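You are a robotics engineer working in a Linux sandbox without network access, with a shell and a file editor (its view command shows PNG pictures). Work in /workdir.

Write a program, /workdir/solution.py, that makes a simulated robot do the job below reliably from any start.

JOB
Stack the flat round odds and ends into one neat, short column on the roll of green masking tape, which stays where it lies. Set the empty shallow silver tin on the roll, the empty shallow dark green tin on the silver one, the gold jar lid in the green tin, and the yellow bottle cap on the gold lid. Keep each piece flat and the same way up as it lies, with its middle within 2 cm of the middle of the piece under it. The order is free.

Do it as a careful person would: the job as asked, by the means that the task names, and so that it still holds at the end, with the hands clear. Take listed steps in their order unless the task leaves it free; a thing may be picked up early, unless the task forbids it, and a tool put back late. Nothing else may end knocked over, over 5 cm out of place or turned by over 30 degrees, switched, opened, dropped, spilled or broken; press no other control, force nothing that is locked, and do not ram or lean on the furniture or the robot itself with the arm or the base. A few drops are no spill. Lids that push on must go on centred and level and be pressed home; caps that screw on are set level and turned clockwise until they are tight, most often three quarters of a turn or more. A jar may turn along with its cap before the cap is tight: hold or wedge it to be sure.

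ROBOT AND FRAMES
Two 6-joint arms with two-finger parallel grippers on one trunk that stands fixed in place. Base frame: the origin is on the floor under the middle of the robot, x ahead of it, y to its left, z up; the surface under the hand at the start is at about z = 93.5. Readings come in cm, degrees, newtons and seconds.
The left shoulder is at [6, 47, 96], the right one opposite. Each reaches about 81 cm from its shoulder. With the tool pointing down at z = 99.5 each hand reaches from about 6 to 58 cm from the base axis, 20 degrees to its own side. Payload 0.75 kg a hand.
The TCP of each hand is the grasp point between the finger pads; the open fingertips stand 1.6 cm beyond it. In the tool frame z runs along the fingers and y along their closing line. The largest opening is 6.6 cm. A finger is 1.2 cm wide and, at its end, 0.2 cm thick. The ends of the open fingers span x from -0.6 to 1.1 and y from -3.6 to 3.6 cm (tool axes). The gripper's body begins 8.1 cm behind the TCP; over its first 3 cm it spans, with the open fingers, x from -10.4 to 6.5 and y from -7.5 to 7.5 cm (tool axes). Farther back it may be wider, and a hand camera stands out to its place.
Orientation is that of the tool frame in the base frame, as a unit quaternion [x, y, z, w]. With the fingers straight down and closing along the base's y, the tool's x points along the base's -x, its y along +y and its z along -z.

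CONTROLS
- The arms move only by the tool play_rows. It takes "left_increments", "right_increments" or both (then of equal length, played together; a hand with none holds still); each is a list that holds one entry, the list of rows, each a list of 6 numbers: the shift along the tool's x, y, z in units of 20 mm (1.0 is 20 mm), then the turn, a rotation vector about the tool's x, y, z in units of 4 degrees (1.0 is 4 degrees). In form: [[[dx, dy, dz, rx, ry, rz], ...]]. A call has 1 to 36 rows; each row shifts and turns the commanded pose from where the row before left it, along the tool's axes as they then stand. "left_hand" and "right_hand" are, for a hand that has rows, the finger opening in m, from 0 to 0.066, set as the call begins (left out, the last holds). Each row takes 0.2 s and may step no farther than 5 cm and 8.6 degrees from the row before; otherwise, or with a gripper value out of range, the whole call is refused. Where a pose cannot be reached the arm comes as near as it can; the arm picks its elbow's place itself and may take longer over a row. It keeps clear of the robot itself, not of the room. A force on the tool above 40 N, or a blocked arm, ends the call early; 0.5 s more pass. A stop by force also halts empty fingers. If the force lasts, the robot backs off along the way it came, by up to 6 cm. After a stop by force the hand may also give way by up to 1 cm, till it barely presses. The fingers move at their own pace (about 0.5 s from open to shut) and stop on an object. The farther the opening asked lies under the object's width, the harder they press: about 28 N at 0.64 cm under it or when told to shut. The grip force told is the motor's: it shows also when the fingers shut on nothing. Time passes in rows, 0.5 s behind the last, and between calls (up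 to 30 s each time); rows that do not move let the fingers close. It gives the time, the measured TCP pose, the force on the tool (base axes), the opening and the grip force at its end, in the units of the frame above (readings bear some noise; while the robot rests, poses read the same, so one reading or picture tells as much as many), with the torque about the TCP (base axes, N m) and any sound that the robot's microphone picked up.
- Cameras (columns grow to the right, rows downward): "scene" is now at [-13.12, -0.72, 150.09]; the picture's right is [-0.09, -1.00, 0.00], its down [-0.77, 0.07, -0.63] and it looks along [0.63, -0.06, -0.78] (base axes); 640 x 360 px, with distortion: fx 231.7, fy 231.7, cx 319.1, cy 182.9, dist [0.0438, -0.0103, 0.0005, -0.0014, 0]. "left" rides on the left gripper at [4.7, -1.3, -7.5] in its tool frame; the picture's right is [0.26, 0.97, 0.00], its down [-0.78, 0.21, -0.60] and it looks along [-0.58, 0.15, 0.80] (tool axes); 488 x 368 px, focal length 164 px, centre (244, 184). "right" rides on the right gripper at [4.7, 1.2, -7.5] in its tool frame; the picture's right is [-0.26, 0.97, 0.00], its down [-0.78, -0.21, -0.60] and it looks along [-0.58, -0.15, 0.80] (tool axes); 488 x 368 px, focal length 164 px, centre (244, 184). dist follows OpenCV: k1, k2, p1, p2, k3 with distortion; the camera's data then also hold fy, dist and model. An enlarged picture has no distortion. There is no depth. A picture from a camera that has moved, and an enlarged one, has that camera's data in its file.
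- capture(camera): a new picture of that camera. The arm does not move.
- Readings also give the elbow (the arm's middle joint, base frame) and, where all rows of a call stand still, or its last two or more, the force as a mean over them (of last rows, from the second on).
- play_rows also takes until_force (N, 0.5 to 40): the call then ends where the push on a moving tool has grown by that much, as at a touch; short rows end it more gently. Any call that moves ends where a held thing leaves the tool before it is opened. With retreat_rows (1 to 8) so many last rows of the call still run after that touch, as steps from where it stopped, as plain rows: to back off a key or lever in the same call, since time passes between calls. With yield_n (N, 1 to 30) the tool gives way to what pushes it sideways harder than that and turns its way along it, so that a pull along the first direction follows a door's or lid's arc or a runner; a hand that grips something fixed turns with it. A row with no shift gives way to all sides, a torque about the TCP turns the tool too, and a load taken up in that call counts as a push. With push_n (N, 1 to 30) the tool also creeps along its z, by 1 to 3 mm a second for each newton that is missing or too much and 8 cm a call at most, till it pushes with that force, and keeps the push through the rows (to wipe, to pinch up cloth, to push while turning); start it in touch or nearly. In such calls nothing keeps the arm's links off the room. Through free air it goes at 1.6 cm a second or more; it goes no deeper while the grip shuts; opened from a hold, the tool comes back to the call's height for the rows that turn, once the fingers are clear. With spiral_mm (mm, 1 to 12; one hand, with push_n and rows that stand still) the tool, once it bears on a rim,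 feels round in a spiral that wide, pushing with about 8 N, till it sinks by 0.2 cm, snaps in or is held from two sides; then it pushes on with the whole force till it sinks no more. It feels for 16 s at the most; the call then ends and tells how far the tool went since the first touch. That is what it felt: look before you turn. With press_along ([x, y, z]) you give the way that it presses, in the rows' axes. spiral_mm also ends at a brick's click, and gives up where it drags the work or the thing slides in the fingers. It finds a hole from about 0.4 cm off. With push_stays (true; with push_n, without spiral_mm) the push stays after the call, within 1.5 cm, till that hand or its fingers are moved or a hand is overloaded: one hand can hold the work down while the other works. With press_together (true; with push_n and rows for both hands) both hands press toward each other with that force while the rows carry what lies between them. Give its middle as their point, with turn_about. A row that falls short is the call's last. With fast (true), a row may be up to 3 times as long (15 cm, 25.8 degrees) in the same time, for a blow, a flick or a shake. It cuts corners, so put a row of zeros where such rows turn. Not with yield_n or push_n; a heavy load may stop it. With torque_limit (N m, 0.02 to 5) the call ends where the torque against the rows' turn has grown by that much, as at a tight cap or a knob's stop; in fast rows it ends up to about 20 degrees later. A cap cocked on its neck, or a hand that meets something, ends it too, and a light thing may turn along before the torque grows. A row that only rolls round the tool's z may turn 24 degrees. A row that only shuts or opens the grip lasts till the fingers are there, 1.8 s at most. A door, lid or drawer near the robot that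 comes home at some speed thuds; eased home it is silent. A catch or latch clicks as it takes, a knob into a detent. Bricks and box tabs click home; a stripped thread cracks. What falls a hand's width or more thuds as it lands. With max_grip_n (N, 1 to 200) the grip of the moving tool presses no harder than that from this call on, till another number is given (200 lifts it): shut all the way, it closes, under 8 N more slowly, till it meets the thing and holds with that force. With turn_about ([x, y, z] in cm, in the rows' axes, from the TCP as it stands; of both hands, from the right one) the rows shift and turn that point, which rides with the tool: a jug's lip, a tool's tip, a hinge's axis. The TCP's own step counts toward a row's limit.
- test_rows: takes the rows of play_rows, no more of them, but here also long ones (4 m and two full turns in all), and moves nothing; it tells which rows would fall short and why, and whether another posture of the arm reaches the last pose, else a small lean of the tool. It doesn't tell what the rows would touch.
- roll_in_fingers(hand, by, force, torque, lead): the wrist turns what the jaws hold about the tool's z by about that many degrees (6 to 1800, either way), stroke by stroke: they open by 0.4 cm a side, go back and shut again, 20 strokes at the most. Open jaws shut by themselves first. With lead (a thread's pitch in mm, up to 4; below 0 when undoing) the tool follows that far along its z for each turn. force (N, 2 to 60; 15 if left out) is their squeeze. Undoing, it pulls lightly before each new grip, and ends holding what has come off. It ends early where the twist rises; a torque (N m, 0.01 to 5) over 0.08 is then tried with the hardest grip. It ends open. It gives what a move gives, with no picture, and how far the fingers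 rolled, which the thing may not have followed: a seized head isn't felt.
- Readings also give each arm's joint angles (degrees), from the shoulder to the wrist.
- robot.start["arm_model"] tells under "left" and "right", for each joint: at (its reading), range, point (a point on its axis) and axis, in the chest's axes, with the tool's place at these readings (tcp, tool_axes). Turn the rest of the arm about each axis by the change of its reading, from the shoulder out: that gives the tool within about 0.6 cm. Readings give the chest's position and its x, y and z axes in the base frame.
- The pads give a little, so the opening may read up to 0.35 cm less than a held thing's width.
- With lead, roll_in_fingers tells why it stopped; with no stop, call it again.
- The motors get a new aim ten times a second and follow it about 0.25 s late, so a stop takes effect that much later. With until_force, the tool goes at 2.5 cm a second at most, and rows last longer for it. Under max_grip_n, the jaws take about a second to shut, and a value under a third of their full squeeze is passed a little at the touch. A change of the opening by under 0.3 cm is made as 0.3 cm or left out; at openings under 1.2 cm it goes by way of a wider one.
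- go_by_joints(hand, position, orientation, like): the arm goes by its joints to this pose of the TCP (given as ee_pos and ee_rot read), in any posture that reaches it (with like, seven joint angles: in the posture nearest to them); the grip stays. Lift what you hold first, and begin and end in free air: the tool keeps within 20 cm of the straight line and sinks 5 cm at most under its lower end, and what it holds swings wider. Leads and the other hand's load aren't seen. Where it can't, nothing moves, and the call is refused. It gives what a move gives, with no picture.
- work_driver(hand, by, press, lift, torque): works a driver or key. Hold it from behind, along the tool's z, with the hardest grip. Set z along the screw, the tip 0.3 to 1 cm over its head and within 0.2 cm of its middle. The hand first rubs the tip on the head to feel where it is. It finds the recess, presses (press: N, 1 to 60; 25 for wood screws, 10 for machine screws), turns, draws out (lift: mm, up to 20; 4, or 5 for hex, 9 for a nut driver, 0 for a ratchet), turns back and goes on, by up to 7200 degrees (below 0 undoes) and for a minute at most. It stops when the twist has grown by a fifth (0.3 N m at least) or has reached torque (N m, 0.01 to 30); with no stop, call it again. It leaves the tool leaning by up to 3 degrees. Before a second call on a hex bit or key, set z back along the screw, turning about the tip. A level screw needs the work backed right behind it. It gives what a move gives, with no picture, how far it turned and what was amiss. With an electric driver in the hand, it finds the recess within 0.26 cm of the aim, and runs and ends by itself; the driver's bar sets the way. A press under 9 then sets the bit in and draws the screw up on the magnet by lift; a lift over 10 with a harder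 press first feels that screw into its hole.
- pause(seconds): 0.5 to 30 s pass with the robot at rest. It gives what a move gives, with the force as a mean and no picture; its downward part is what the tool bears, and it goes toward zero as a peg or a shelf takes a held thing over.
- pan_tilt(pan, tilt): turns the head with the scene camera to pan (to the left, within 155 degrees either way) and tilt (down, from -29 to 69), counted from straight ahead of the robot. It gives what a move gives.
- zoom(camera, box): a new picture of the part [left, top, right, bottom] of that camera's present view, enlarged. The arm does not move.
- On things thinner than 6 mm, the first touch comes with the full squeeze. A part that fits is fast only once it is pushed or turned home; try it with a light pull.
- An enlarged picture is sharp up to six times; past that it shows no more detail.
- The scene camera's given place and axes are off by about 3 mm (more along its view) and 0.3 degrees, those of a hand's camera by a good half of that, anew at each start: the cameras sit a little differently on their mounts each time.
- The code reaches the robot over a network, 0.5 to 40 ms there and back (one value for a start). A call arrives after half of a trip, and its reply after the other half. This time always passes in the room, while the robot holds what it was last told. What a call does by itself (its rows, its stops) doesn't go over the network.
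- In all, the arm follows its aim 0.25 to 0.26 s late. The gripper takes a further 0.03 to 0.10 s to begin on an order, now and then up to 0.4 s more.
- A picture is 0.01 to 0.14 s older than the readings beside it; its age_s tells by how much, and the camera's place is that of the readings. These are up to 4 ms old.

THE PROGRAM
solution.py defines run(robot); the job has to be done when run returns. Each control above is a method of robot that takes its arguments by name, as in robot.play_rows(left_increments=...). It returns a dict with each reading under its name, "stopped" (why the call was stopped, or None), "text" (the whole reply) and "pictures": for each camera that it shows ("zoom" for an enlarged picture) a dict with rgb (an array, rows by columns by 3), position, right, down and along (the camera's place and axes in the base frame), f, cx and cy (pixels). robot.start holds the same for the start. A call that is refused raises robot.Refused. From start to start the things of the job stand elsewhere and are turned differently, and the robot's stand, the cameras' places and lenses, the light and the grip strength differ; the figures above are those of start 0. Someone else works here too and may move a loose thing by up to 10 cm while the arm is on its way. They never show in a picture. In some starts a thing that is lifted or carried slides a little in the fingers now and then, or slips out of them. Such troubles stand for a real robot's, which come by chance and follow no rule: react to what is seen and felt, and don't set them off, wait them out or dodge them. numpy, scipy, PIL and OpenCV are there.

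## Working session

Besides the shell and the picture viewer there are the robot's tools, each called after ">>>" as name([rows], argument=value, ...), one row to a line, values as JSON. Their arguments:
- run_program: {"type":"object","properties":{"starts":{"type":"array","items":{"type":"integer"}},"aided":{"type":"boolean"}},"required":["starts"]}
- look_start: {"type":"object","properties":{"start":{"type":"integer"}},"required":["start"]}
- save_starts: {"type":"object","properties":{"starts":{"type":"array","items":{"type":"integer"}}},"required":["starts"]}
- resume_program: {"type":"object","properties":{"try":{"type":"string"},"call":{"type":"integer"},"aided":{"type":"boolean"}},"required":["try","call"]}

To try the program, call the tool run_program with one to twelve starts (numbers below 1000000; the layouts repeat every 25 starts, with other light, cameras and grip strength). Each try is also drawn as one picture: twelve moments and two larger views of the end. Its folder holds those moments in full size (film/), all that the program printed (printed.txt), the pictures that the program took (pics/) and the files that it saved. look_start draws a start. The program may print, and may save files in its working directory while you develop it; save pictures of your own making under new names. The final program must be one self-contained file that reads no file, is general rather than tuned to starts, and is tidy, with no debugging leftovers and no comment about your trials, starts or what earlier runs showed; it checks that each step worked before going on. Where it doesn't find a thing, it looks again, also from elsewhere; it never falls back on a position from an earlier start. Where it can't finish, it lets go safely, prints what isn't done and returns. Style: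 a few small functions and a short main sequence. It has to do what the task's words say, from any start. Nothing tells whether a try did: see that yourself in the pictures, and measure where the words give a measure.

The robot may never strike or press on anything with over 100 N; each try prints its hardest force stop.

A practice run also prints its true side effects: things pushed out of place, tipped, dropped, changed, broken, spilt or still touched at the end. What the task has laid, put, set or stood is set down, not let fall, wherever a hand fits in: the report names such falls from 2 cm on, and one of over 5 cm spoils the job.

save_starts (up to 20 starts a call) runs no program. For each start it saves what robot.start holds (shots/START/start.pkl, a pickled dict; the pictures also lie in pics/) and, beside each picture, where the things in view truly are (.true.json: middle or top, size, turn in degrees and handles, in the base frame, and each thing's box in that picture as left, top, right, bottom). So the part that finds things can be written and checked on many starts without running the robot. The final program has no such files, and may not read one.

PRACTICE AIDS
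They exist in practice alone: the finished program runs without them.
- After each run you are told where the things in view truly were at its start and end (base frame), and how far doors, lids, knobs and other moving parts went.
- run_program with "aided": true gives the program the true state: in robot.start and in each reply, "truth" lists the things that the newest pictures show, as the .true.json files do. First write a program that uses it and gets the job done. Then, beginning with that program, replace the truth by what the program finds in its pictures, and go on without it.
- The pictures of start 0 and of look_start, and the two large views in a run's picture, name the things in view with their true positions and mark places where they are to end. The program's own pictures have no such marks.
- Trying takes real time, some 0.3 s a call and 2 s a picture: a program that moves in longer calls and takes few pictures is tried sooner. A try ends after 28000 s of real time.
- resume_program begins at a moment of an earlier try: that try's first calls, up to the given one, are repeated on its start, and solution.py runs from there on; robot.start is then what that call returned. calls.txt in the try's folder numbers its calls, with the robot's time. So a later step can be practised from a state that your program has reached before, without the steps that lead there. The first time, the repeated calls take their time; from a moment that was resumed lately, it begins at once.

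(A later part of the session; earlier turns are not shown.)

View /workdir/runs/021_start7338/film.png

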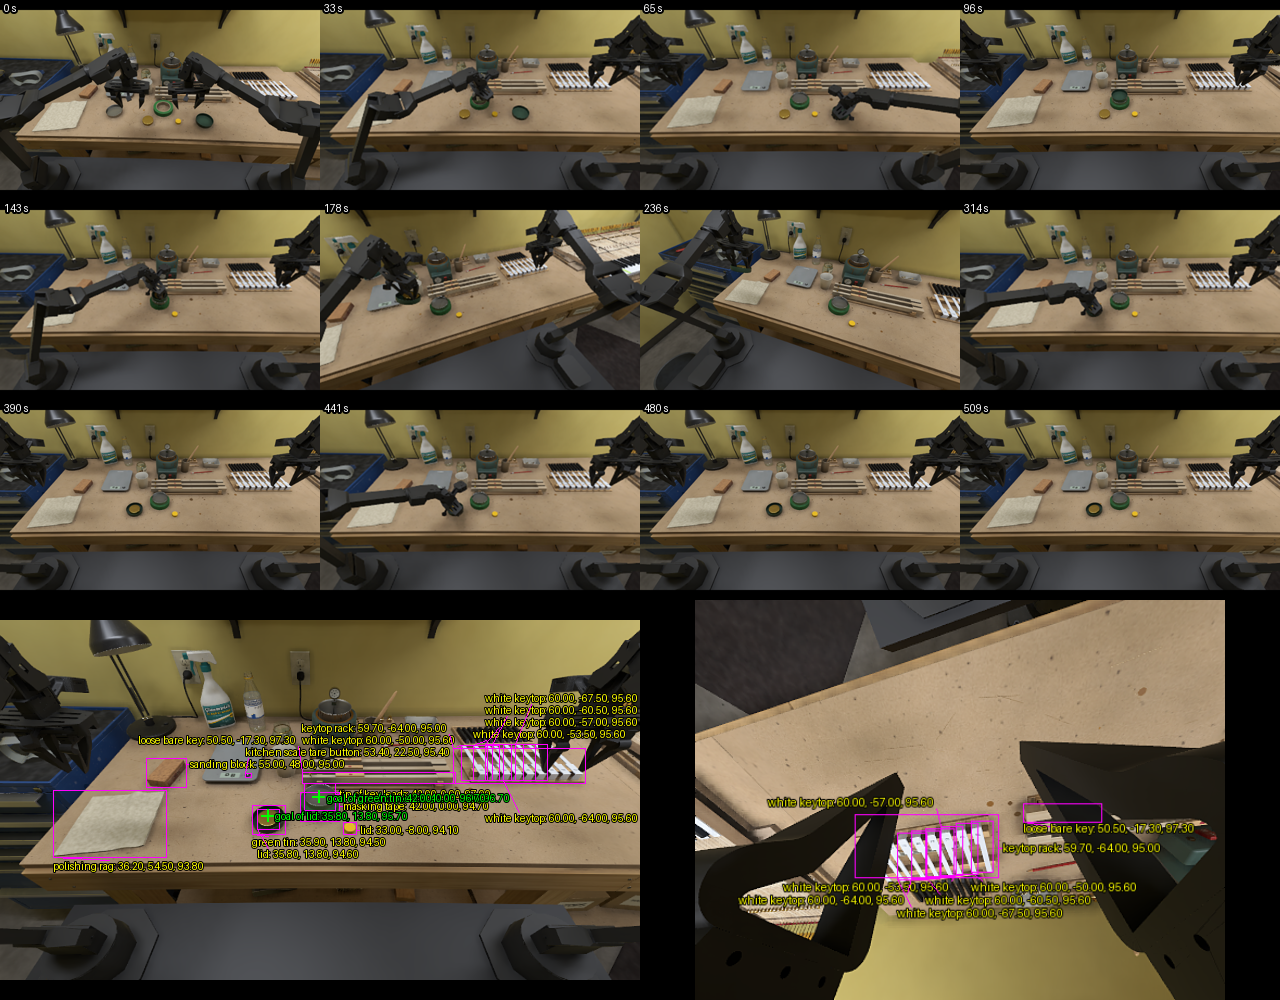

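```bash
cd /workdir && sed -n 1,480p solution.py
```

```text
"""Stack the silver tin, the green tin, the jar lid and the bottle cap on the roll of tape.

The head camera finds the pieces and checks the column. The hand cameras fit the pieces' rims to
tell where a hand truly is and how a piece sits in its fingers. Lengths are in cm; a pose is a
4 x 4 matrix, and a piece's pose has its origin in the middle of its foot and z along its axis.
"""
from collections import namedtuple

import cv2
import numpy as np
from scipy.spatial.transform import Rotation

TABLE = 93.5
UP = np.array([0.0, 0.0, 1.0])

# deck: height of the face that closes the piece; seat: height at which the next piece rests;
# rings: (radius, height) of its visible edges; tint and spread: its colour against the bench's;
# opening, squeeze and tips: finger gap, grip force and fingertip height for taking it;
# release: by how much the fingers part to let it go.
Kind = namedtuple("Kind", "radius height deck seat rings tint spread opening squeeze tips release",
                  defaults=[None] * 4)
KINDS = {
    "tape": Kind(5.55, 2.5, 2.5, 2.5, [(5.59, 2.5), (4.16, 2.52), (3.76, 2.51), (5.58, 0.15)],
                 (-0.45, -0.60, 0.28), (0.35, 0.20, 0.14)),
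    "silver tin": Kind(4.30, 2.0, 0.4, 2.0, [(4.30, 2.03), (4.27, 0.42), (4.33, 0.17)],
                       (-0.38, -0.13, -0.12), (0.35, 0.07, 0.08), 3.0, 200, 0.75, 1.6),
    "green tin": Kind(4.30, 2.0, 0.4, 0.4, [(4.30, 2.0), (4.25, 0.43), (4.31, 0.22)],
                      (-0.85, -0.43, -0.05), (0.45, 0.15, 0.14), 3.0, 200, 0.9, 1.6),
    "jar lid": Kind(2.84, 1.5, 1.5, 1.5, [(2.84, 1.52), (2.89, 0.18)],
                    (-0.48, 0.08, 0.62), (0.35, 0.10, 0.25), 6.6, 15, 0.9, 0.5),
    "bottle cap": Kind(1.52, 1.25, 1.25, None, [(1.53, 1.26), (1.54, 0.06)],
                       (-0.05, 0.02, 1.00), (0.30, 0.14, 0.45), 5.5, 12, 0.6, 1.2),
}
COLUMN = list(KINDS)
TINS, LIDS = ("silver tin", "green tin"), ("jar lid", "bottle cap")

# One finger in tool axes, y counted outward from its face at the tip.
FINGER_EDGES = np.array([[(0.81, 0.16, 1.51), (1.53, 1.6, -1.89)],
                         [(-0.27, 0.04, 1.41), (-2.12, 0.55, -4.09)],
                         [(-0.02, 0.0, 1.58), (0.68, 0.03, 1.65)]])
FINGER_BLADE = np.array([(-0.15, 0, 1.6), (0.8, 0, 1.6), (0.8, 0.2, 1.6), (-0.15, 0.2, 1.6),
                         (1.95, 2.5, -3.9), (1.95, 0.55, -3.9), (-2.3, 0.6, -5), (-2.3, 2.8, -5)])
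FINGER_ROOT = np.array([(x, y, z) for y in (0.7, 2.9) for x, z in
                        [(1.95, -3.9), (2.6, -4.7), (2.65, -5.4), (1.9, -7), (-1.9, -5.6), (-1.9, -7)]])
PINCH = np.array([0.33, 0.0, 1.3])
TIP_CORNER = np.array([0.8, 0.0, 1.6])

MAP_X, MAP_Y, MAP_STEP = (15.0, 70.0), (-65.0, 65.0), 0.2
SEEN = 0.3          # least edge agreement of a piece where it is expected
FOUND = 0.42        # least edge agreement of a piece that is searched for
HOLLOW = 0.16       # least strength of the edges inside a lid or cap that lies upside down
NEAT = 1.0          # largest offset accepted for the top piece of the column
CENTRED = 1.6       # largest offset accepted for a piece that already bears others
MISREAD = 2.8       # the most by which a hand's reading and the head camera can disagree
SLACK = 3.5         # how far friction lets a shoulder hang below its command, degrees
CLEAR = TABLE + 13  # height at which the hand is over everything near the column
FLAT = 5.0          # largest tilt accepted, degrees
MOVES = 14          # the most attempts to move a piece

# How far a hand's true pose may have strayed since its last look: (cm along x, y and z, degrees).
AFTER_TRAVEL, AFTER_CARRY, AFTER_NUDGE = ((0.7, 0.7, 0.4), 3.5), ((0.6, 0.6, 0.25), 3.0), ((0.25, 0.25, 0.1), 1.2)


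class Retry(Exception):
    """A step did not work; the scene has to be looked at again."""


# ---------------------------------------------------------------- geometry

def pose_of(position, rotation=np.eye(3)):
    pose = np.eye(4)
    pose[:3, :3], pose[:3, 3] = rotation, position
    return pose


def apply(pose, points):
    return points @ pose[:3, :3].T + pose[:3, 3]


def unit(vectors):
    return vectors / (np.linalg.norm(vectors, axis=-1, keepdims=True) + 1e-12)


def raised(pose, height):
    return pose_of(height * UP) @ pose


def motion(step, pivot):
    """The rigid motion of a shift step[:3] and a turn step[3:] about the pivot."""
    turn = Rotation.from_rotvec(step[3:]).as_matrix()
    return pose_of(pivot + step[:3] - turn @ pivot, turn)


def tool_axes(yaw, pitch):
    """Fingers down, then tilted by pitch toward the heading yaw (degrees)."""
    return Rotation.from_euler("ZY", [yaw, 180 - pitch], degrees=True).as_matrix()


def tilt(pose):
    return np.degrees(np.arccos(np.clip(pose[2, 2], -1, 1)))


def offset(a, b):
    return np.linalg.norm(a[:2, 3] - b[:2, 3])


def circle(count):
    angles = np.arange(count) * 2 * np.pi / count
    return np.column_stack([np.cos(angles), np.sin(angles), np.zeros(count)])


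def disc(radius, count):
    return np.vstack([share * radius * circle(count) for share in (1 / 3, 2 / 3, 1)])


def both_fingers(points, opening):
    return [(points + [0, opening / 2, 0]) * [1, side, 1] for side in (-1, 1)]


def hidden_by(name, pose, points, eye):
    """Which points the piece's wall or deck hides from the eye."""
    kind, inverse = KINDS[name], np.linalg.inv(pose)
    start = apply(inverse, points)
    ray = unit(apply(inverse, eye) - start)
    a = (ray[:, :2] ** 2).sum(1) + 1e-9
    b = (start[:, :2] * ray[:, :2]).sum(1)
    square = b * b - a * ((start[:, :2] ** 2).sum(1) - kind.radius ** 2)
    run = (kind.deck - start[:, 2]) / (ray[:, 2] + 1e-9)
    hidden = (run > 0.05) & (np.linalg.norm(start[:, :2] + run[:, None] * ray[:, :2], axis=1) < kind.radius)
    for sign, least in ((-1, 0.3), (1, 0.0)):
        run = (-b + sign * np.sqrt(np.abs(square))) / a
        height = start[:, 2] + run * ray[:, 2]
        hidden |= (square > 0) & (run > least) & (height > 0) & (height < kind.height - 0.03)
    return hidden


def at_rest(name, pose, eye, others):
    """The pose moved along the line of sight to the nearest place where the piece lies on something."""
    runs, ray = np.arange(-6, 14, 0.1), unit(pose[:3, 3] - eye)
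    foot = np.outer(runs, ray)[:, None] + apply(pose, disc(KINDS[name].radius, 48))
    stops = [(foot[..., 2] < TABLE).any(1).argmax()]
    for key, other in others.items():
        kind = KINDS[key]
        inset = kind.radius - np.linalg.norm(foot[..., :2] - other[:2, 3], axis=2)
        top = other[2, 3] + np.where(inset < 0.6, kind.height, kind.deck)
        first = ((inset > 0.2) & (foot[..., 2] < top - 0.2)).any(1).argmax()
        balanced = tilt(pose) > FLAT or offset(pose_of(runs[first] * ray) @ pose, other) < kind.radius + 0.5
        if 0 < first < stops[0] and balanced:
            stops.append(first)
    return pose_of(min(runs[stops], key=abs) * ray) @ pose


# ---------------------------------------------------------------- fitting outlines to a picture

def camera_pose(picture):
    return pose_of(picture["position"], np.column_stack([picture[k] for k in ("right", "down", "along")]))


class View:
    """A picture with its camera's pose and its edge maps."""

    def __init__(self, picture):
        self.rgb, self.focal = picture["rgb"], picture["f"]
        self.centre = np.array([picture["cx"], picture["cy"]])
        self.pose = camera_pose(picture)
        self.mask = np.zeros(self.rgb.shape[:2], np.uint8)
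        smooth = cv2.GaussianBlur(self.rgb.astype(np.float32), (0, 0), 0.8)
        red, green, blue = cv2.split(smooth)
        total = red + green + blue + 60
        self.shades = np.dstack([np.log(total), 6 * (red - green) / total, 4 * (green - blue) / total])
        soft = cv2.GaussianBlur(self.shades, (0, 0), 1.0)
        gx, gy = cv2.Sobel(soft, cv2.CV_32F, 1, 0) / 8, cv2.Sobel(soft, cv2.CV_32F, 0, 1) / 8
        xx, xy, yy = (gx * gx).sum(2), (gx * gy).sum(2), (gy * gy).sum(2)
        self.grain = np.dstack([xx - yy, 2 * xy]) / (xx + yy + 0.025 ** 2)[..., None]

    def project(self, points):
        local = (points - self.pose[:3, 3]) @ self.pose[:3, :3]
        return self.centre + self.focal * local[..., :2] / np.maximum(local[..., 2:], 0.01)

    def normals(self, points, tangents):
        along = unit(self.project(points + 0.01 * tangents) - self.project(points))
        return np.stack([along[..., 1], -along[..., 0]], -1)

    def shows(self, points):
        pixels = self.project(points)
        inside = ((pixels > 3) & (pixels < np.array(self.mask.shape[::-1]) - 3)).all(1)
        inside[inside] = self.mask[tuple(pixels[inside].astype(int).T[::-1])] == 0
        return inside

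    def outline(self, things, blockers):
        """Points and tangents of those edges of the things that no blocker hides."""
        eye, points, tangents = self.pose[:3, 3], [], []
        for name, pose in things.items():
            kind, local_eye = KINDS[name], apply(np.linalg.inv(pose), eye)
            scale = self.focal / np.linalg.norm(local_eye)
            for radius, height in kind.rings:
                spokes = circle(int(np.clip(1.5 * radius * scale, 16, 90)))
                points.append(apply(pose, radius * spokes + height * UP))
                tangents.append(np.cross(UP, spokes) @ pose[:3, :3].T)
            ratio = kind.radius / (np.linalg.norm(local_eye[:2]) + 1e-9)
            for sign in (-1, 1) if ratio < 0.8 else ():
                angle = np.arctan2(local_eye[1], local_eye[0]) + sign * np.arccos(ratio)
                flank = (kind.radius + 0.03) * np.array([np.cos(angle), np.sin(angle), 0])
                points.append(apply(pose, flank + np.outer([0.3, 0.5, 0.7], kind.height * UP)))
                tangents.append(np.tile(pose[:3, 2], (3, 1)))
        points, tangents = np.vstack(points), np.vstack(tangents)
        keep = self.shows(points)
        for name, pose in {**blockers, **things}.items():
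            keep &= ~hidden_by(name, pose, points, eye)
        return points[keep], tangents[keep]

    def nearest_edges(self, points, tangents, reach):
        """For each point, how many pixels off the best edge within reach lies, and its weight."""
        steps = np.arange(-reach - 0.75, reach + 0.76, 0.25)
        profile = sample(self.shades, self.project(points)[:, None]
                         + steps[:, None] * self.normals(points, tangents)[:, None])
        contrast, steps = np.linalg.norm(profile[:, 6:] - profile[:, :-6], axis=2), steps[3:-3]
        peaks = (contrast[:, 1:-1] >= contrast[:, :-2]) & (contrast[:, 1:-1] > contrast[:, 2:])
        contrast, steps = contrast[:, 1:-1], steps[1:-1]
        weight = peaks * contrast / (contrast + 0.1) * np.exp(-0.5 * (steps / reach) ** 2)
        return steps[weight.argmax(1)], weight.max(1)

    def support(self, points, tangents):
        """For each point, 0 to 1 for how well an edge of the right direction passes through it."""
        if len(points) == 0:
            return np.zeros(0)
        miss, weight = self.nearest_edges(points, tangents, 2.0)
        aligned = alignment(self.grain, self.project(points)[None], self.normals(points, tangents)[None])[0]
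        return np.sqrt(weight * np.clip(aligned, 0, 1)) * np.exp(-0.5 * miss ** 2)

    def agreement(self, name, pose, blockers):
        """Mean support of a piece's outline, lowered where only little of it is in view."""
        support = self.support(*self.outline({name: pose}, blockers))
        return support.sum() / max(len(support), 15)

    def evidence(self, things, blockers):
        """How much of the picture the things explain."""
        return (self.support(*self.outline(things, blockers)) - FOUND).sum()


def sample(image, pixels):
    grid = (pixels - 0.5).astype(np.float32)
    return cv2.remap(image, grid[..., 0], grid[..., 1], cv2.INTER_LINEAR)


def alignment(grain, pixels, normals):
    values, nx, ny = sample(grain, pixels), normals[..., 0], normals[..., 1]
    return values[..., 0] * (nx * nx - ny * ny) + values[..., 1] * 2 * nx * ny


def refine(view, edges, step, pivot, sigma):
    """Pull the outline edges(motion) onto the picture's edges; gives its support and the step."""
    for reach in (5, 4, 3, 2, 2, 1.5):
        points, tangents = edges(motion(step, pivot))
        if len(points) < 10:
            return 0.0, step
        miss, weight = view.nearest_edges(points, tangents, reach)
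        pixels, normals = view.project(points), view.normals(points, tangents)
        nudges = [*np.eye(3), *(np.cross(axis, points - pivot - step[:3]) for axis in np.eye(3))]
        slopes = np.column_stack([((view.project(points + 1e-3 * nudge) - pixels) * normals).sum(1) / 1e-3
                                  for nudge in nudges])
        change = np.zeros(6)
        for _ in range(4):
            trust = weight / (1 + ((miss - slopes @ change) / (0.35 * reach)) ** 2)
            change = np.linalg.solve(slopes.T @ (slopes * trust[:, None]) + np.diag(sigma ** -2),
                                     slopes.T @ (trust * miss) - step / sigma ** 2)
        step = step + change
    return (view.support(*edges(motion(step, pivot))) - 0.2).sum() - 0.5 * ((step / sigma) ** 2).sum(), step


def search(view, edges, pivot, shift, turn):
    """The rigid motion, of about shift cm and turn degrees, that lays edges(motion) on the picture."""
    sigma = np.concatenate([np.broadcast_to(shift, 3), np.radians(np.broadcast_to(turn, 3))]) + 1e-4
    points, tangents = edges(np.eye(4))
    if len(points) < 10:
        return np.eye(4)
    stride = 1 + len(points) // 200
    points, normals = points[::stride], view.normals(points, tangents)[::stride]
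    random, seeds = np.random.default_rng(0), np.zeros((1, 6))
    grain = view.grain * (view.mask == 0)[..., None]
    for blur, spread in ((3.0, 1.2), (2.0, 0.35), (1.0, 0.12)):
        steps = np.resize(seeds, (2400, 6)) + spread * sigma * random.standard_normal((2400, 6))
        moved = (points - pivot) @ Rotation.from_rotvec(-steps[:, 3:]).as_matrix() + pivot + steps[:, None, :3]
        score = alignment(cv2.GaussianBlur(grain, (0, 0), blur), view.project(moved), normals).mean(1)
        order = np.argsort(0.002 * ((steps / sigma) ** 2).sum(1) - score)[:400]
        steps, pixels, seeds = steps[order], view.project(moved[order]), []
        while len(steps) and len(seeds) < 4 * blur:
            seeds.append(steps[0])
            apart = np.linalg.norm(pixels - pixels[0], axis=2).mean(1) > 2 * blur
            steps, pixels = steps[apart], pixels[apart]
    fits = [refine(view, edges, seed, pivot, sigma) for seed in [np.zeros(6), *seeds]]
    return motion(max(fits, key=lambda fit: fit[0])[1], pivot)


def fit_piece(view, name, guess, blockers, shift, turn):
    """The piece's pose near the guess, and how well the picture agrees with it."""
    pivot = apply(guess, KINDS[name].height / 2 * UP)
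    pose = search(view, lambda move: view.outline({name: move @ guess}, blockers), pivot, shift, turn) @ guess
    return pose, view.agreement(name, pose, blockers)


# ---------------------------------------------------------------- the head camera

def map_grid(height):
    x, y = np.meshgrid(np.arange(*MAP_X, MAP_STEP), np.arange(*MAP_Y, MAP_STEP), indexing="ij")
    return np.dstack([x, y, np.full_like(x, height)])


def tints(rgb):
    """Brightness, red against green and green against blue, as logarithms."""
    red, green, blue = np.moveaxis(np.log(rgb.astype(np.float32) + 8), -1, 0)
    return np.stack([(red + green + blue) / 3, red - green, green - blue], -1)


def ring_mean(image, inner, outer):
    span = np.arange(-int(outer / MAP_STEP), int(outer / MAP_STEP) + 1) * MAP_STEP
    radius = np.hypot(*np.meshgrid(span, span))
    kernel = ((radius >= inner) & (radius <= outer)).astype(np.float32)
    return cv2.filter2D(image, -1, kernel / kernel.sum())


def bench_tints(view):
    """The picture's tints against those of the bench top."""
    image, grid = tints(cv2.GaussianBlur(view.rgb, (0, 0), 1.0)), map_grid(TABLE)[::3, ::3]
    grid = grid[(abs(grid[..., 0] - 40) < 8) & (abs(grid[..., 1]) < 40)]
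    return image - np.median(sample(image, view.project(grid[view.shows(grid)])[None])[0], axis=0)


def colour_miss(name, tint):
    return np.linalg.norm((tint - KINDS[name].tint) / KINDS[name].spread, axis=-1).astype(np.float32)


def on_deck(image, view, name, pose):
    """The image's values over the middle of the piece's deck."""
    deck = disc(0.6 * KINDS[name].radius, 16) + KINDS[name].deck * UP
    return sample(image, view.project(apply(pose, deck))[None])[0]


def has_colour(view, name, pose):
    """Whether the piece's deck, lying at this pose, shows its own colour, not another's or the bench's."""
    tint = np.median(on_deck(bench_tints(view), view, name, pose), axis=0)
    rivals = [colour_miss(key, tint) + 0.5 for key in COLUMN[1:]] + [np.linalg.norm(tint[1:]) / 0.075, 4.0]
    return colour_miss(name, tint) < min(rivals)


def is_upturned(view, name, pose):
    """Whether the lid or the cap shows the edges of its hollow where its smooth top belongs."""
    edges = on_deck(cv2.GaussianBlur(view.grain, (0, 0), 3.0), view, name, pose)
    return name in LIDS and np.linalg.norm(edges, axis=1).mean() > HOLLOW


def patches(match, name):
    """The places where the map has a patch of the piece's size and shape; the clearest first."""
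    radius = KINDS[name].radius
    inside = ring_mean(match, 4.3 if name == "tape" else 0, radius - 0.2)
    scores = inside - 0.7 * ring_mean(match, radius + 1.0, radius + 2.5)
    peaks = np.argwhere((scores == cv2.dilate(scores, np.ones((21, 21)))) & (scores > 0.15))
    return [pose_of(map_grid(TABLE)[tuple(peak)]) for peak in sorted(peaks, key=lambda peak: -scores[tuple(peak)])[:4]]


def candidates(view, name):
    """Where on the bench the piece may lie, going by its colour."""
    match = np.exp(-0.5 * colour_miss(name, bench_tints(view)) ** 2) * (view.mask == 0)
    return patches(sample(match, view.project(map_grid(TABLE + KINDS[name].height))), name)


def changes(before, view, name):
    """Where on the bench the piece may lie, going by what has changed since an earlier view."""
    grid = map_grid(TABLE + KINDS[name].height)
    old, new = (sample(bench_tints(each), each.project(grid)) for each in (before, view))
    return patches(1 - np.exp(-0.5 * (((new - old) / (0.25, 0.06, 0.09)) ** 2).sum(2)), name)


def free_room(view, things):
    """A map of the distance to the bench's edge or to anything on it other than the given things."""
    image = bench_tints(view)
    busy = cv2.GaussianBlur(np.linalg.norm(view.grain, axis=2), (0, 0), 2.5) > 0.3
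    bare = ((abs(image) < (0.4, 0.06, 0.08)).all(2) & ~busy).astype(np.uint8)
    for name, pose in things.items():
        rim = (KINDS[name].radius + 1.2) * circle(24)
        hull = view.project(apply(pose, np.vstack([rim, rim + KINDS[name].height * UP])))
        cv2.fillConvexPoly(bare, cv2.convexHull(hull.astype(np.int32)), 1)
    bare = cv2.morphologyEx(sample(bare, view.project(map_grid(TABLE))), cv2.MORPH_CLOSE, np.ones((11, 11)))
    return cv2.distanceTransform(np.pad(bare, 1), cv2.DIST_L2, 5)[1:-1, 1:-1] * MAP_STEP


def map_value(image, points):
    cells = ((points[..., :2] - [MAP_X[0], MAP_Y[0]]) / MAP_STEP).round().astype(int)
    cells = np.clip(cells, 0, np.array(image.shape) - 1)
    return image[cells[..., 0], cells[..., 1]]


class Head:
    def __init__(self, robot):
        self.robot, self.wide = robot, None

    def turn(self, pan):
        self.robot.pan_tilt(pan=pan, tilt=46)
        self.robot.pause(seconds=0.5)
        self.wide = View(self.robot.capture(camera="scene")["pictures"]["scene"])

    def zoom(self, pixel, half_angle):
        size = np.array(self.wide.mask.shape[::-1])
        half = np.minimum(self.wide.focal * np.tan(np.radians(half_angle)) * size / size[0], size / 2)
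        pixel = np.clip(pixel, half, size - half)
        box = [int(round(value)) for value in (*(pixel - half), *(pixel + half))]
        return View(self.robot.zoom(camera="scene", box=box)["pictures"]["zoom"])

    def overview(self):
        return self.zoom(self.wide.centre, 39)

    def close_up(self, point):
        return self.zoom(self.wide.project(point), 12)


def seat_of(name, pose):
    """Where the next piece belongs on this one."""
    return pose_of(pose[:3, 3] + KINDS[name].seat * UP)


def fit_column(view, known, count):
    """The first count pieces fitted as a column, and how much of the picture that explains.

    A piece that bears another shows little of itself, so it is first sought where it was known to be.
    """
    column = {"tape": known["tape"]}
    for below, name in zip(COLUMN, COLUMN[1:count]):
        column[name] = pose_of(known.get(name, seat_of(below, column[below]))[:3, 3])
    for index, name in reversed(list(enumerate(column))):
        above = {key: column[key] for key in COLUMN[index + 1:count]}
        turn = (3, 3, 0) if 0 < index == count - 1 else 0
        for shift in (0.15, 0.8) if above else (0.8,):
            pose, agreement = fit_piece(view, name, column[name], above, (shift, shift, 0), turn)
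            if agreement > FOUND:
                break
        if agreement < (SEEN if above else FOUND):
            return {}, 0.0
        column[name] = pose
    return column, view.evidence(column, {})


def fit_fallen(view, close, name, spot, others):
    """Poses, level or leaning, in which the piece may rest on the line of sight to the spot."""
    eye = view.pose[:3, 3]
    for lift in (0, 3, 6):
        pose = pose_of(spot[:3, 3] + lift * (eye - spot[:3, 3]) / (eye[2] - TABLE))
        for picture, shift, turn in ((view, 0.8, 15), (close, 0.5, 10), (close, 0.3, 5)):
            pose, _ = fit_piece(picture, name, pose, others, (shift, shift, 0), (turn, turn, 0))
            pose = at_rest(name, pose, eye, others)
        if close.agreement(name, pose, others) > FOUND:
            yield pose


class Scene:
    """The poses of the pieces in view, which of them form the column, and the free room on the bench."""

    def __init__(self, head):
        self.head, self.things, self.column, self.room = head, {}, {}, None
        self.view = None        # the head camera's last view of the whole bench
        self.last_seen = {}     # like things, but with the pieces that another now covers
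        self.handled = {}       # the pieces that a hand has lifted, each with the view from before
        self.askew = None       # a loose piece that does not lie flat on the bench
        self.upturned = None    # a piece that has landed upside down

    def survey(self, pan):
        self.head.turn(pan)
        self.view, self.askew, self.upturned = self.head.overview(), None, None
        self.things = self.read_column(self.view)
        if self.things:
            self.read_loose(self.view)
            self.last_seen.update(self.things)
            if self.wanted() in self.handled and self.wanted() not in self.column:
                self.read_fallen(self.view, self.wanted())
            self.room = free_room(self.view, self.things)

    def read_column(self, view):
        """The column where it last stood or, failing that, wherever the tape is found."""
        for known in filter(None, [self.column, *({"tape": guess} for guess in candidates(view, "tape"))]):
            close, fits = self.head.close_up(known["tape"][:3, 3] + 3.5 * UP), []
            for count, top in enumerate(COLUMN, 1):
```

```bash
cd /workdir && sed -n 481,905p solution.py
```

```text
                if top == "tape" or top in self.handled:
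                    column, score = fit_column(close, known, count)
                    if column and (top == "tape" or has_colour(view, top, column[top])):
                        fits.append((score, column, top))
            if fits:
                _, self.column, top = max(fits, key=lambda fit: fit[0])
                if set(self.handled) <= set(self.column) and is_upturned(close, top, self.column[top]):
                    self.upturned = top
                return dict(self.column)
        return {}

    def read_loose(self, view):
        """Add the missing pieces that the view shows lying flat on the bench."""
        for name in [name for name in COLUMN if name not in self.things]:
            fits = [fit_piece(view, name, guess, self.things, (0.8, 0.8, 0), 0) for guess in candidates(view, name)
                    if all(offset(guess, pose) > KINDS[key].radius for key, pose in self.things.items())]
            pose, agreement = max(fits, key=lambda fit: fit[1], default=(None, 0))
            if agreement > FOUND:
                self.things[name] = pose

    def read_fallen(self, view, name):
        """Look closely at a piece that has left a hand, as it may lean or lie on something."""
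        others, fits = {key: pose for key, pose in self.last_seen.items() if key != name}, []
        for spot in [self.things[name]] if name in self.things else changes(self.handled[name], view, name):
            close = self.head.close_up(spot[:3, 3])
            fits += [(close.evidence({name: pose}, others), pose, close)
                     for pose in fit_fallen(view, close, name, spot, others)]
        if fits:
            _, pose, close = max(fits, key=lambda fit: fit[0])
            if is_upturned(close, name, pose):
                self.upturned = name
            if name not in self.things or tilt(pose) > FLAT or pose[2, 3] > TABLE + 0.7:
                self.things[name], self.askew = pose, name

    def has_moved(self, name):
        """Whether the head camera now sees the piece somewhere beside its place."""
        place, others = self.things[name], self.others(name)
        close = self.head.close_up(place[:3, 3])
        if close.agreement(name, place, others) > SEEN:
            return False
        pose, agreement = fit_piece(close, name, place, others, (2.0, 2.0, 0), 0)
        return agreement > FOUND and offset(pose, place) > 0.7

    def others(self, name):
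        return {key: pose for key, pose in self.things.items() if key != name}

    def lift_off(self, name):
        """The piece's pose, which the scene forgets."""
        self.handled.setdefault(name, self.view)
        self.column.pop(name, None)
        return self.things.pop(name)

    def wanted(self):
        """The lowest piece that does not yet lie flat and centred on the column, or None."""
        if "tape" not in self.things:
            return "tape"
        for below, name, above in zip(COLUMN, COLUMN[1:], COLUMN[2:] + [None]):
            if name not in self.column or name == self.upturned or tilt(self.column[name]) > FLAT:
                return name
            if offset(self.column[name], self.column[below]) > (CENTRED if above in self.column else NEAT):
                return name
        return None

    def sees_wanted(self):
        return self.wanted() in (None, *self.things)


# ---------------------------------------------------------------- the arms

class Arm:
    def __init__(self, robot, side):
        self.robot, self.side, self.state = robot, side, robot.start
        model = robot.start["arm_model"][side]
        shoulder, elbow, wrist = np.array(model["point"])[[1, 3, 5]]
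        self.shoulder = shoulder + robot.start["chest position"]
        self.span = np.linalg.norm(elbow - shoulder) + np.linalg.norm(wrist - elbow)
        self.hand = np.linalg.norm(model["tcp"] - wrist)
        self.aim = self.reading()       # the commanded pose
        self.error = np.eye(4)          # the true tool pose, seen from the one that is read
        self.mount = np.linalg.inv(self.aim) @ camera_pose(robot.start["pictures"][side])
        self.mount_support = 0.0
        self.held, self.in_hand, self.taken_at = None, None, None
        self.parked = False

    def reading(self):
        rotation = Rotation.from_quat(self.state[f"{self.side}_ee_rot"]).as_matrix()
        return pose_of(self.state[f"{self.side}_ee_pos"], rotation)

    def pose(self):
        return self.reading() @ self.error

    def lag(self):
        """From the command to the reading; it points upward once the hand presses down on something."""
        return (self.reading() - self.aim)[:3, 3]

    def opening(self):
        return self.state[f"{self.side}_grip_width"]

    def holds(self):
        return self.held is not None and self.opening() > 0.1

    def reach(self, pose):
        """From the shoulder to the wrist."""
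        return pose[:3, 3] - self.hand * pose[:3, 2] - self.shoulder

    def stretch(self, pose):
        """How many cm the arm lacks to being straight at this pose."""
        return self.span - np.linalg.norm(self.reach(pose))

    def lifts(self, pose):
        """The angles by which the shoulder and the elbow hold the hand up at this pose."""
        bend = np.arccos(min(1 - self.stretch(pose) / self.span, 1))
        return np.degrees([np.arcsin(unit(self.reach(pose))[2]) + bend, -2 * bend])

    def pitched(self, pose, angle, pivot):
        """The pose turned upward in the arm's plane."""
        axis = unit(np.cross(self.reach(pose), UP))
        return motion(np.concatenate([np.zeros(3), np.radians(angle) * axis]), pivot) @ pose

    def play(self, rows, **options):
        for first in range(0, len(rows), 36):
            self.state = self.robot.play_rows(**{f"{self.side}_increments": [rows[first:first + 36]]}, **options)
            if self.state["stopped"]:
                self.aim = self.reading()
                raise Retry(f"the {self.side} arm stopped: {self.state['stopped']}")

    def steer(self, aims, pace):
        """Lead the commanded pose through the aims, pace cm a row, and let the arm settle."""
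        rows = []
        for aim in aims:
            shift = aim[:3, 3] - self.aim[:3, 3]
            turn = Rotation.from_matrix(self.aim[:3, :3].T @ aim[:3, :3]).as_rotvec()
            count = int(max(np.linalg.norm(shift) / pace, np.degrees(np.linalg.norm(turn)) / 5)) + 1
            for row in range(count):
                axes = self.aim[:3, :3] @ Rotation.from_rotvec(turn * row / count).as_matrix()
                rows.append([*(shift @ axes / count / 2), *(np.degrees(turn) / count / 4)])
            self.aim = aim
        self.parked = False
        self.play(rows + [[0.0] * 6] * 3)

    def travel(self, *goals, pace=2.0):
        """Through the goals, or up to the shoulder's slack above them; those out of reach are drawn in."""
        aims = [goal @ np.linalg.inv(self.error) for goal in goals]
        for aim in aims:
            while self.stretch(aim) < 1.2:
                aim[:3, 3] -= 0.2 * unit(self.reach(aim) * [1, 1, 0])
        self.steer([self.pitched(aim, SLACK, self.shoulder) for aim in aims], pace)

    def nudge(self, goal):
        """Move the command by what the hand lacks to the goal.

        A shoulder or elbow that is asked to rise sticks in its friction, which lets the hand sink.
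        So the tool's pitch gives a little wherever that spares them from rising.
        """
        now = self.pose()
        aim = pose_of(self.aim[:3, 3] + goal[:3, 3] - now[:3, 3], goal[:3, :3] @ now[:3, :3].T @ self.aim[:3, :3])
        options = [(angle, self.pitched(aim, angle, aim[:3, 3])) for angle in np.linspace(-4, 4, 81)]
        costs = [0.05 * abs(angle) + np.clip(self.lifts(option) - self.lifts(self.aim), 0, None) @ [1, 0.3]
                 for angle, option in options]
        self.steer([options[np.argmin(costs)][1]], 0.5)

    def sink_to(self, goal):
        """Close in on the goal from above, to a millimetre or two or until the hand bears on something."""
        for _ in range(4):
            miss = goal[:3, 3] - self.pose()[:3, 3]
            if np.linalg.norm(miss[:2]) < 0.18 and miss[2] > -0.13:
                break
            self.nudge(raised(goal, -max(miss[2], 0)))
            if self.lag()[2] > 0.35:
                self.ease(-0.3 * UP)
                break
        if self.pose()[2, 3] > goal[2, 3] + 0.8:
            raise Retry(f"something is in the way of the {self.side} hand")

    def touch_down(self, goal):
        """Lower the hand to the goal, and on until it bears on something."""
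        free = self.lag()
        self.nudge(goal)
        while self.lag()[2] < free[2] + 0.2 and self.pose()[2, 3] > goal[2, 3] - 1.0:
            self.nudge(raised(goal, self.pose()[2, 3] - goal[2, 3] - 0.25))
        self.ease(free)

    def ease(self, lag):
        """Take back what the hand presses with, given its lag in free air."""
        self.steer([pose_of(self.lag() - lag) @ self.aim], 0.5)

    def cross_to(self, goal, level):
        """Up to the level, across and on to the goal, leaving the shoulder ready to go down."""
        now = self.pose()
        self.travel(raised(now, max(level - now[2, 3], 0)), raised(goal, max(level - goal[2, 3], 0)), goal)
        slack = self.aim[2, 3] - self.reading()[2, 3] - 0.7
        if slack > 0.3:
            angle = np.degrees(slack / np.linalg.norm(goal[:3, 3] - self.shoulder))
            self.steer([self.pitched(self.aim, -angle, self.shoulder)], 0.7)

    def set_fingers(self, opening, force=200):
        self.play([[0.0] * 6] * 5, max_grip_n=force, **{f"{self.side}_hand": min(opening, 6.6) / 100})

    def park(self):
        if self.parked:
            return
        home = pose_of(self.shoulder + [24, 0, 22], tool_axes(0, 0))
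        now = self.pose()
        if now[2, 3] < CLEAR - 1:
            self.travel(raised(now, CLEAR - now[2, 3]), pace=1.5)
        try:
            self.state = self.robot.go_by_joints(hand=self.side, position=home[:3, 3].tolist(),
                                                 orientation=Rotation.from_matrix(home[:3, :3]).as_quat().tolist())
            self.aim = home
        except self.robot.Refused:
            self.travel(home)
        self.parked = True

    def snapshot(self):
        """The hand camera's view in tool axes, with the fingers masked."""
        view = View(self.robot.capture(camera=self.side)["pictures"][self.side])
        view.pose = self.mount
        if self.held is None:
            self.calibrate(view)
        for part in both_fingers(FINGER_BLADE, self.opening()) + both_fingers(FINGER_ROOT, self.opening()):
            cv2.fillConvexPoly(view.mask, cv2.convexHull(view.project(part).astype(np.int32)), 1)
        view.mask = cv2.dilate(view.mask, np.ones((7, 7)))
        return view

    def calibrate(self, view):
        """Find the camera's place on the hand from the fingers' edges; the clearest picture counts."""
        lines = np.vstack(both_fingers(FINGER_EDGES, self.opening()))
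        counts = [20, 24, 5] * 2
        points = np.vstack([np.linspace(a, b, count) for (a, b), count in zip(lines, counts)])
        tangents = np.repeat(unit(lines[:, 1] - lines[:, 0]), counts, axis=0)
        move = search(view, lambda move: (apply(move, points), tangents), np.zeros(3), 0.25, 0)
        support = view.support(apply(move, points), tangents).mean()
        if support > self.mount_support:
            self.mount = view.pose = np.linalg.inv(move) @ self.mount
            self.mount_support = support

    def check_grip(self, view):
        """Find how the piece now sits in the fingers, as it may have slid or dropped out."""
        fits = [fit_piece(view, self.held, self.in_hand, {}, 0.4, 6)]
        if fits[0][1] < FOUND:
            fits.append(fit_piece(view, self.held, self.in_hand, {}, 0.9, 15))
        in_hand, agreement = max(fits, key=lambda fit: fit[1])
        if agreement < SEEN or not self.holds():
            raise Retry(f"the {self.held} is not in the fingers")
        self.in_hand = in_hand

    def look(self, things, doubt=AFTER_NUDGE):
        """Check the grip, and correct the hand's pose by the things in view."""
        view = self.snapshot()
        if self.held:
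            self.check_grip(view)
        view.pose, carried = self.pose() @ self.mount, self.carried()
        move = search(view, lambda move: view.outline({name: move @ pose for name, pose in things.items()}, carried),
                      self.pose()[:3, 3], *doubt)
        error = np.linalg.inv(self.reading()) @ np.linalg.inv(move) @ self.pose()
        seen = max(view.agreement(name, move @ pose, carried) for name, pose in things.items())
        if seen > FOUND and np.linalg.norm(error[:3, 3]) < MISREAD:
            self.error = error
        view.pose = self.pose() @ self.mount
        return view

    def carried(self):
        return {self.held: self.pose() @ self.in_hand} if self.held else {}


# ---------------------------------------------------------------- planning

Plan = namedtuple("Plan", "cost arm take put goal")


def grip_pose(name, piece, yaw, pitch, side):
    """The tool pose that takes a tin by its wall on one side, or another piece across its middle."""
    kind, axes = KINDS[name], tool_axes(yaw, pitch)
    position = side * (kind.radius - 0.03) * axes[:, 1] - axes @ PINCH
    position[2] = kind.tips - (axes @ TIP_CORNER)[2]
    lean = Rotation.align_vectors([piece[:3, 2]], [UP])[0].as_matrix()
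    return pose_of(piece[:3, 3], lean) @ pose_of(position, axes)


def hand_points(opening):
    blade = np.vstack([np.linspace(FINGER_BLADE[a], FINGER_BLADE[b], 6) for a, b in ((1, 5), (2, 4), (0, 6), (3, 7))])
    body = [(x, y, -8.1) for x in (-3.5, 0, 3.5) for y in np.linspace(-7.5, 7.5, 7)]
    camera = [(x, y, z) for x, z in ((5.3, -7.0), (6.6, -8.6)) for y in (-2.3, 0, 2.3)]
    return np.vstack([*both_fingers(np.vstack([blade, FINGER_ROOT]), opening), body, camera])


def clearance(points, things):
    gaps = [np.maximum(np.linalg.norm(points[:, :2] - pose[:2, 3], axis=1) - KINDS[name].radius,
                       points[:, 2] - pose[2, 3] - KINDS[name].height).min() for name, pose in things.items()]
    return min(gaps, default=np.inf)


def best_grip(arm, name, piece, pitch, side, obstacles, room):
    """The cost and tool pose of the best heading for the hand at this piece."""
    heading = np.degrees(np.arctan2(*(piece[:2, 3] - arm.shoulder[:2])[::-1]))
    shape, best = hand_points(KINDS[name].opening), (np.inf, None)
    for swing in range(-90, 91, 10):
        pose = grip_pose(name, piece, heading + swing, pitch, side)
        stretch = arm.stretch(raised(pose, 3))
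        points = apply(pose, shape)
        if stretch < 1.0 or points[:, 2].min() < TABLE + 0.1:
            continue
        gap = clearance(points, obstacles)
        cramped = np.clip(1.5 - map_value(room, points[points[:, 2] < TABLE + 6]), 0, None).sum()
        cost = (abs(swing) / 6 + 4 * max(3.5 - stretch, 0) ** 2 + 5 * max(2.5 - gap, 0) ** 2
                + 100 * (gap < 0.4) + min(cramped, 20))
        best = min(best, (cost, pose), key=lambda option: option[0])
    return best


def plan_move(arms, name, piece, goal, scene):
    """The best way for one arm to take the piece to the goal, or None."""
    at_piece, at_goal = ({key: pose for key, pose in scene.others(name).items() if offset(pose, place) > 2.5}
                         for place in (piece, goal))
    plans = []
    for arm in arms:
        for pitch in range(0, 46, 5):
            for side in (-1, 1) if name in TINS else (0,):
                take_cost, take = best_grip(arm, name, piece, pitch, side, at_piece, scene.room)
                put_cost, put = best_grip(arm, name, goal, pitch, side, at_goal, scene.room)
                if take is not None and put is not None:
                    far_side = 5 * (take[0, 3] > piece[0, 3] and side != 0)
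                    plans.append(Plan(take_cost + put_cost + far_side + ((pitch - 10) / 7) ** 2, arm, take, put, goal))
    return min(plans, key=lambda plan: plan.cost, default=None)


def plan_relay(arms, name, goal, scene):
    """A move to a bare spot of the bench from which the piece can go on to the goal, or None."""
    piece, spots = scene.things[name], map_grid(TABLE)[::10, ::10].reshape(-1, 3)
    gaps = map_value(scene.room, spots)
    for key, pose in scene.things.items():
        gaps = np.minimum(gaps, np.linalg.norm(spots[:, :2] - pose[:2, 3], axis=1) - KINDS[key].radius)
    gaps -= KINDS[name].radius
    farthest = np.max([np.linalg.norm(spots - arm.shoulder, axis=1) for arm in arms], axis=0)
    plans = []
    for index in np.argsort(farthest + 3 * np.clip(4 - gaps, 0, None) + 1000 * (gaps < 1))[:4]:
        spot = pose_of(spots[index])
        there, onward = plan_move(arms, name, piece, spot, scene), plan_move(arms, name, spot, goal, scene)
        if gaps[index] >= 1 and there and onward:
            plans.append(there._replace(cost=there.cost + onward.cost + 20))
    return min(plans, key=lambda plan: plan.cost, default=None)


def plan_step(arms, scene):
    """The piece to move next and how: onto the column, or off it if a piece under it lies wrong."""
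    wanted = scene.wanted()
    if wanted == scene.upturned:
        raise Retry(f"the {wanted} lies upside down")
    name, below = list(scene.column)[-1] if wanted in scene.column else wanted, COLUMN[COLUMN.index(wanted) - 1]
    goal = seat_of(below, scene.things[below])
    direct = plan_move(arms, name, scene.things[name], goal, scene) if name == wanted else None
    plans = [direct] if direct and direct.cost < 60 else [direct, plan_relay(arms, name, goal, scene)]
    if not any(plans):
        raise Retry(f"no arm can take the {name} to the column")
    return name, min(filter(None, plans), key=lambda plan: plan.cost)


# ---------------------------------------------------------------- taking and putting

def take(arm, name, grip, scene):
    kind, things, others = KINDS[name], scene.things, scene.others(name)
    above, askew = kind.height - kind.tips, name == scene.askew
    arm.set_fingers(kind.opening)
    arm.cross_to(raised(grip, above + (3.5 if askew else 2.0)), CLEAR)
    if scene.has_moved(name):
        raise Retry(f"the {name} has been moved")
    for stage, height in enumerate((above + 1.6, above + 0.6, 0.35, 0.0)):
        unsure = askew and stage == 0
        view = arm.look(others if unsure else things, AFTER_NUDGE if stage else AFTER_TRAVEL)
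        doubt = (0.7, (8, 8, 0)) if unsure else ((0.2, 0.2, 0), 0)
        piece, agreement = fit_piece(view, name, things[name], others, *doubt)
        if agreement < SEEN:
            raise Retry(f"the {name} is not where it was")
        grip, things[name] = piece @ np.linalg.inv(things[name]) @ grip, piece
        arm.sink_to(pose_of(height * piece[:3, 2]) @ grip)
    arm.in_hand = np.linalg.inv(arm.pose()) @ scene.lift_off(name)
    arm.held, arm.taken_at = name, (arm.pose(), arm.error)
    arm.set_fingers(0, kind.squeeze)
    if not arm.holds():
        raise Retry(f"the fingers missed the {name}")
    arm.travel(raised(arm.pose(), 1.5), pace=0.7)
    arm.look(others)


def release_pose(arm, put, goal):
    """The tool pose near put that holds the piece level at the goal."""
    level = Rotation.align_vectors([UP], [put[:3, :3] @ arm.in_hand[:3, 2]])[0].as_matrix()
    axes = level @ put[:3, :3]
    return pose_of(goal[:3, 3] - axes @ arm.in_hand[:3, 3], axes)


def highest_between(name, start, goal, scene):
    """The highest top that the piece passes over on its way."""
    path, radius = np.linspace(start[:3, 3], goal[:3, 3], 40), KINDS[name].radius
    tops = [pose[2, 3] + KINDS[key].height for key, pose in scene.things.items()
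            if np.linalg.norm(path[:, :2] - pose[:2, 3], axis=1).min() < radius + KINDS[key].radius + 2.5]
    cluttered = map_value(scene.room, path[5:-5]).min() < radius - 0.5
    return max(tops + [TABLE + 9 * cluttered])


def put_down(arm, put, goal, scene):
    name, things = arm.held, scene.things
    beneath = [key for key, pose in things.items() if offset(pose, goal) < 2.5]
    rim = max([things[key][2, 3] + KINDS[key].height for key in beneath], default=TABLE) - goal[2, 3]
    hover = raised(release_pose(arm, put, goal), rim + 1.6)
    climb = highest_between(name, arm.carried()[name], goal, scene) - goal[2, 3] - rim
    arm.cross_to(hover, hover[2, 3] + climb)
    for stage, height in enumerate((rim + 1.3, *([rim + 0.5] if rim > 0.3 else []), 0.5)):
        view = arm.look(things, AFTER_NUDGE if stage else AFTER_CARRY)
        blockers = {**things, **arm.carried()}
        if stage == 0 and beneath and max(view.agreement(key, things[key], blockers) for key in beneath) < SEEN:
            raise Retry("the column is not where it was")
        arm.sink_to(raised(release_pose(arm, put, goal), height))
    arm.look(things)
    arm.touch_down(release_pose(arm, put, goal))
    let_go(arm)


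def let_go(arm):
    arm.set_fingers(arm.opening() + KINDS[arm.held].release)
    arm.held = None
    arm.travel(raised(arm.pose(), 2.5), pace=0.7)


def withdraw(arm):
```

```bash
cd /workdir && ls; ls runs/021_start7338 runs/021_start7338/film; ls runs/021_start7338/pics | grep png | tr '\n' ' ' | cut -c1-3000; echo; sed -n 85,175p runs/021_start7338/calls.txt | cut -c1-260
```

```text
D.pkl
brief.sh
core.py
core_v1.py
core_v2.py
core_v3.py
core_v4.py
core_v5.py
fb.sh
m.png
mkfault.py
mont.py
pics
probe_tail.py
runs
seqs.pkl
short.sh
shots
solution.py
start0
summ.py
t1.py
t10.py
t11.py
t12.py
t13.py
t14.py
t15.py
t16.py
t17.py
t18.py
t19.py
t2.py
t20.py
t21.py
t22.py
t23.py
t24.py
t3.py
t4.py
t5.py
t6.py
t7.py
t8.py
t9.py
tail.py
view
vis.py
runs/021_start7338:
calls.txt
film
film.png
pics
printed.txt
solution.py

runs/021_start7338/film:
00_0s.png
01_33s.png
02_65s.png
03_96s.png
04_143s.png
05_178s.png
06_236s.png
07_314s.png
08_390s.png
09_441s.png
10_480s.png
11_509s.png
000_left.png 000_right.png 000_scene.png 006_scene.png 007_zoom.png 008_zoom.png 012_zoom.png 013_left.png 015_left.png 017_left.png 020_left.png 025_left.png 027_left.png 032_left.png 033_left.png 046_scene.png 047_zoom.png 048_zoom.png 052_zoom.png 053_right.png 055_right.png 057_right.png 060_right.png 065_right.png 067_right.png 072_right.png 076_right.png 087_scene.png 088_zoom.png 089_zoom.png 093_zoom.png 094_left.png 096_left.png 100_left.png 102_left.png 107_left.png 110_left.png 113_left.png 118_left.png 122_left.png 134_scene.png 135_zoom.png 136_zoom.png 137_zoom.png 138_zoom.png 141_scene.png 142_zoom.png 143_zoom.png 144_zoom.png 145_zoom.png 146_zoom.png 147_zoom.png 151_scene.png 152_zoom.png 153_zoom.png 154_zoom.png 155_zoom.png 156_zoom.png 157_zoom.png 161_left.png 165_right.png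 170_scene.png 171_zoom.png 172_zoom.png 173_zoom.png 174_zoom.png 177_scene.png 178_zoom.png 179_zoom.png 180_zoom.png 181_zoom.png 182_zoom.png 183_zoom.png 186_scene.png 187_zoom.png 188_zoom.png 189_zoom.png 190_zoom.png 191_zoom.png 192_zoom.png 196_left.png 200_right.png 205_scene.png 206_zoom.png 207_zoom.png 208_zoom.png 209_zoom.png 212_scene.png 213_zoom.png 214_zoom.png 215_zoom.png 216_zoom.png 217_zoom.png 218_zoom.png 221_scene.png 222_zoom.png 223_zoom.png 224_zoom.png 225_zoom.png 226_zoom.png 227_zoom.png 230_left.png 235_right.png 239_scene.png 240_zoom.png 241_zoom.png 242_zoom.png 245_zoom.png 246_left.png 248_left.png 252_left.png 255_left.png 262_scene.png 263_zoom.png 264_zoom.png 265_zoom.png 268_zoom.png 269_left.png 271_left.png 275_left.png 278_left.png 285_scene.png 286_zoom.png 287_zoom.png 288_zoom.png 289_zoom.png 290_zoom.png 293_zoom.png 294_left.png 299_left.png 301_left.png 304_left.png 311_scene.png 312_zoom.png 313_zoom.png 314_zoom.png 317_zoom.png 318_left.png 320_left.png 322_left.png 325_left.png 333_scene.png 334_zoom.png 335_zoom.png 336_zoom.png 339_zoom.png 340_left.png 342_left.png 344_left.png 347_left.png 355_scene.png 356_zoom.png 357_zoom.png 358_zoom.png 361_zoom.png 362_left.png 366_left.png 368_left.png 371_left.png 379_scene.png 380_zoom.png 381_zoom.png 382_zoom.png 385_zoom.png 386_left.png 388_left.png 391_left.png 395_left.png 403_scene.png 404_zoom.png 405_zoom.png 406_zoom.png 409_zoom.png 410_left.png 412_left.png 414_left.png 417_left.png 425_scene.png 426_zoom.png 427_zoom.png 428_zoom.png 

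85 113.7 s capture
86 115.3 s play_rows
87 117.4 s play_rows
88 119.7 s play_rows
89 119.8 s capture
90 123.5 s play_rows
91 124.8 s play_rows
92 124.8 s capture
93 127.4 s play_rows
94 127.4 s capture
95 129.1 s play_rows
96 130.4 s play_rows
97 131.8 s play_rows
98 133.1 s play_rows
99 133.1 s capture
100 135.0 s play_rows
101 136.3 s play_rows
102 136.3 s capture
103 137.8 s play_rows
104 139.2 s play_rows
105 140.5 s play_rows
106 142.6 s play_rows
107 145.3 s play_rows
108 147.1 s play_rows
109 148.8 s go_by_joints
110 149.8 s pan_tilt
111 150.8 s pause
112 150.8 s capture
113 150.8 s zoom
114 150.9 s zoom
115 151.8 s zoom
116 153.0 s zoom
117 155.6 s pan_tilt
118 156.6 s pause
119 156.6 s capture
120 156.6 s zoom
121 156.7 s zoom
122 157.6 s zoom
123 158.9 s zoom
124 160.3 s zoom
125 161.6 s zoom
126 164.2 s pan_tilt
127 165.2 s pause
128 165.2 s capture
129 165.2 s zoom
130 165.2 s zoom
131 166.3 s zoom
132 167.6 s zoom
133 168.6 s zoom
134 169.7 s zoom
135 173.5 s play_rows
136 178.4 s play_rows
137 178.4 s capture
138 180.6 s go_by_joints
139 182.3 s play_rows
140 187.4 s play_rows
141 187.4 s capture
142 189.5 s go_by_joints
143 190.7 s pan_tilt
144 191.7 s pause
145 191.7 s capture
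146 191.7 s zoom
147 191.8 s zoom
148 192.7 s zoom
149 194.0 s zoom
150 196.4 s pan_tilt
151 197.4 s pause
152 197.4 s capture
153 197.5 s zoom
154 197.5 s zoom
155 198.4 s zoom
156 199.6 s zoom
157 200.7 s zoom
158 201.8 s zoom
159 204.4 s pan_tilt
160 205.4 s pause
161 205.4 s capture
162 205.4 s zoom
163 205.5 s zoom
164 206.5 s zoom
165 207.8 s zoom
166 208.8 s zoom
167 209.8 s zoom
168 212.5 s play_rows
169 217.4 s play_rows
170 217.4 s capture
171 219.6 s go_by_joints
172 221.1 s play_rows
173 226.3 s play_rows
174 226.3 s capture
175 228.3 s go_by_joints
```

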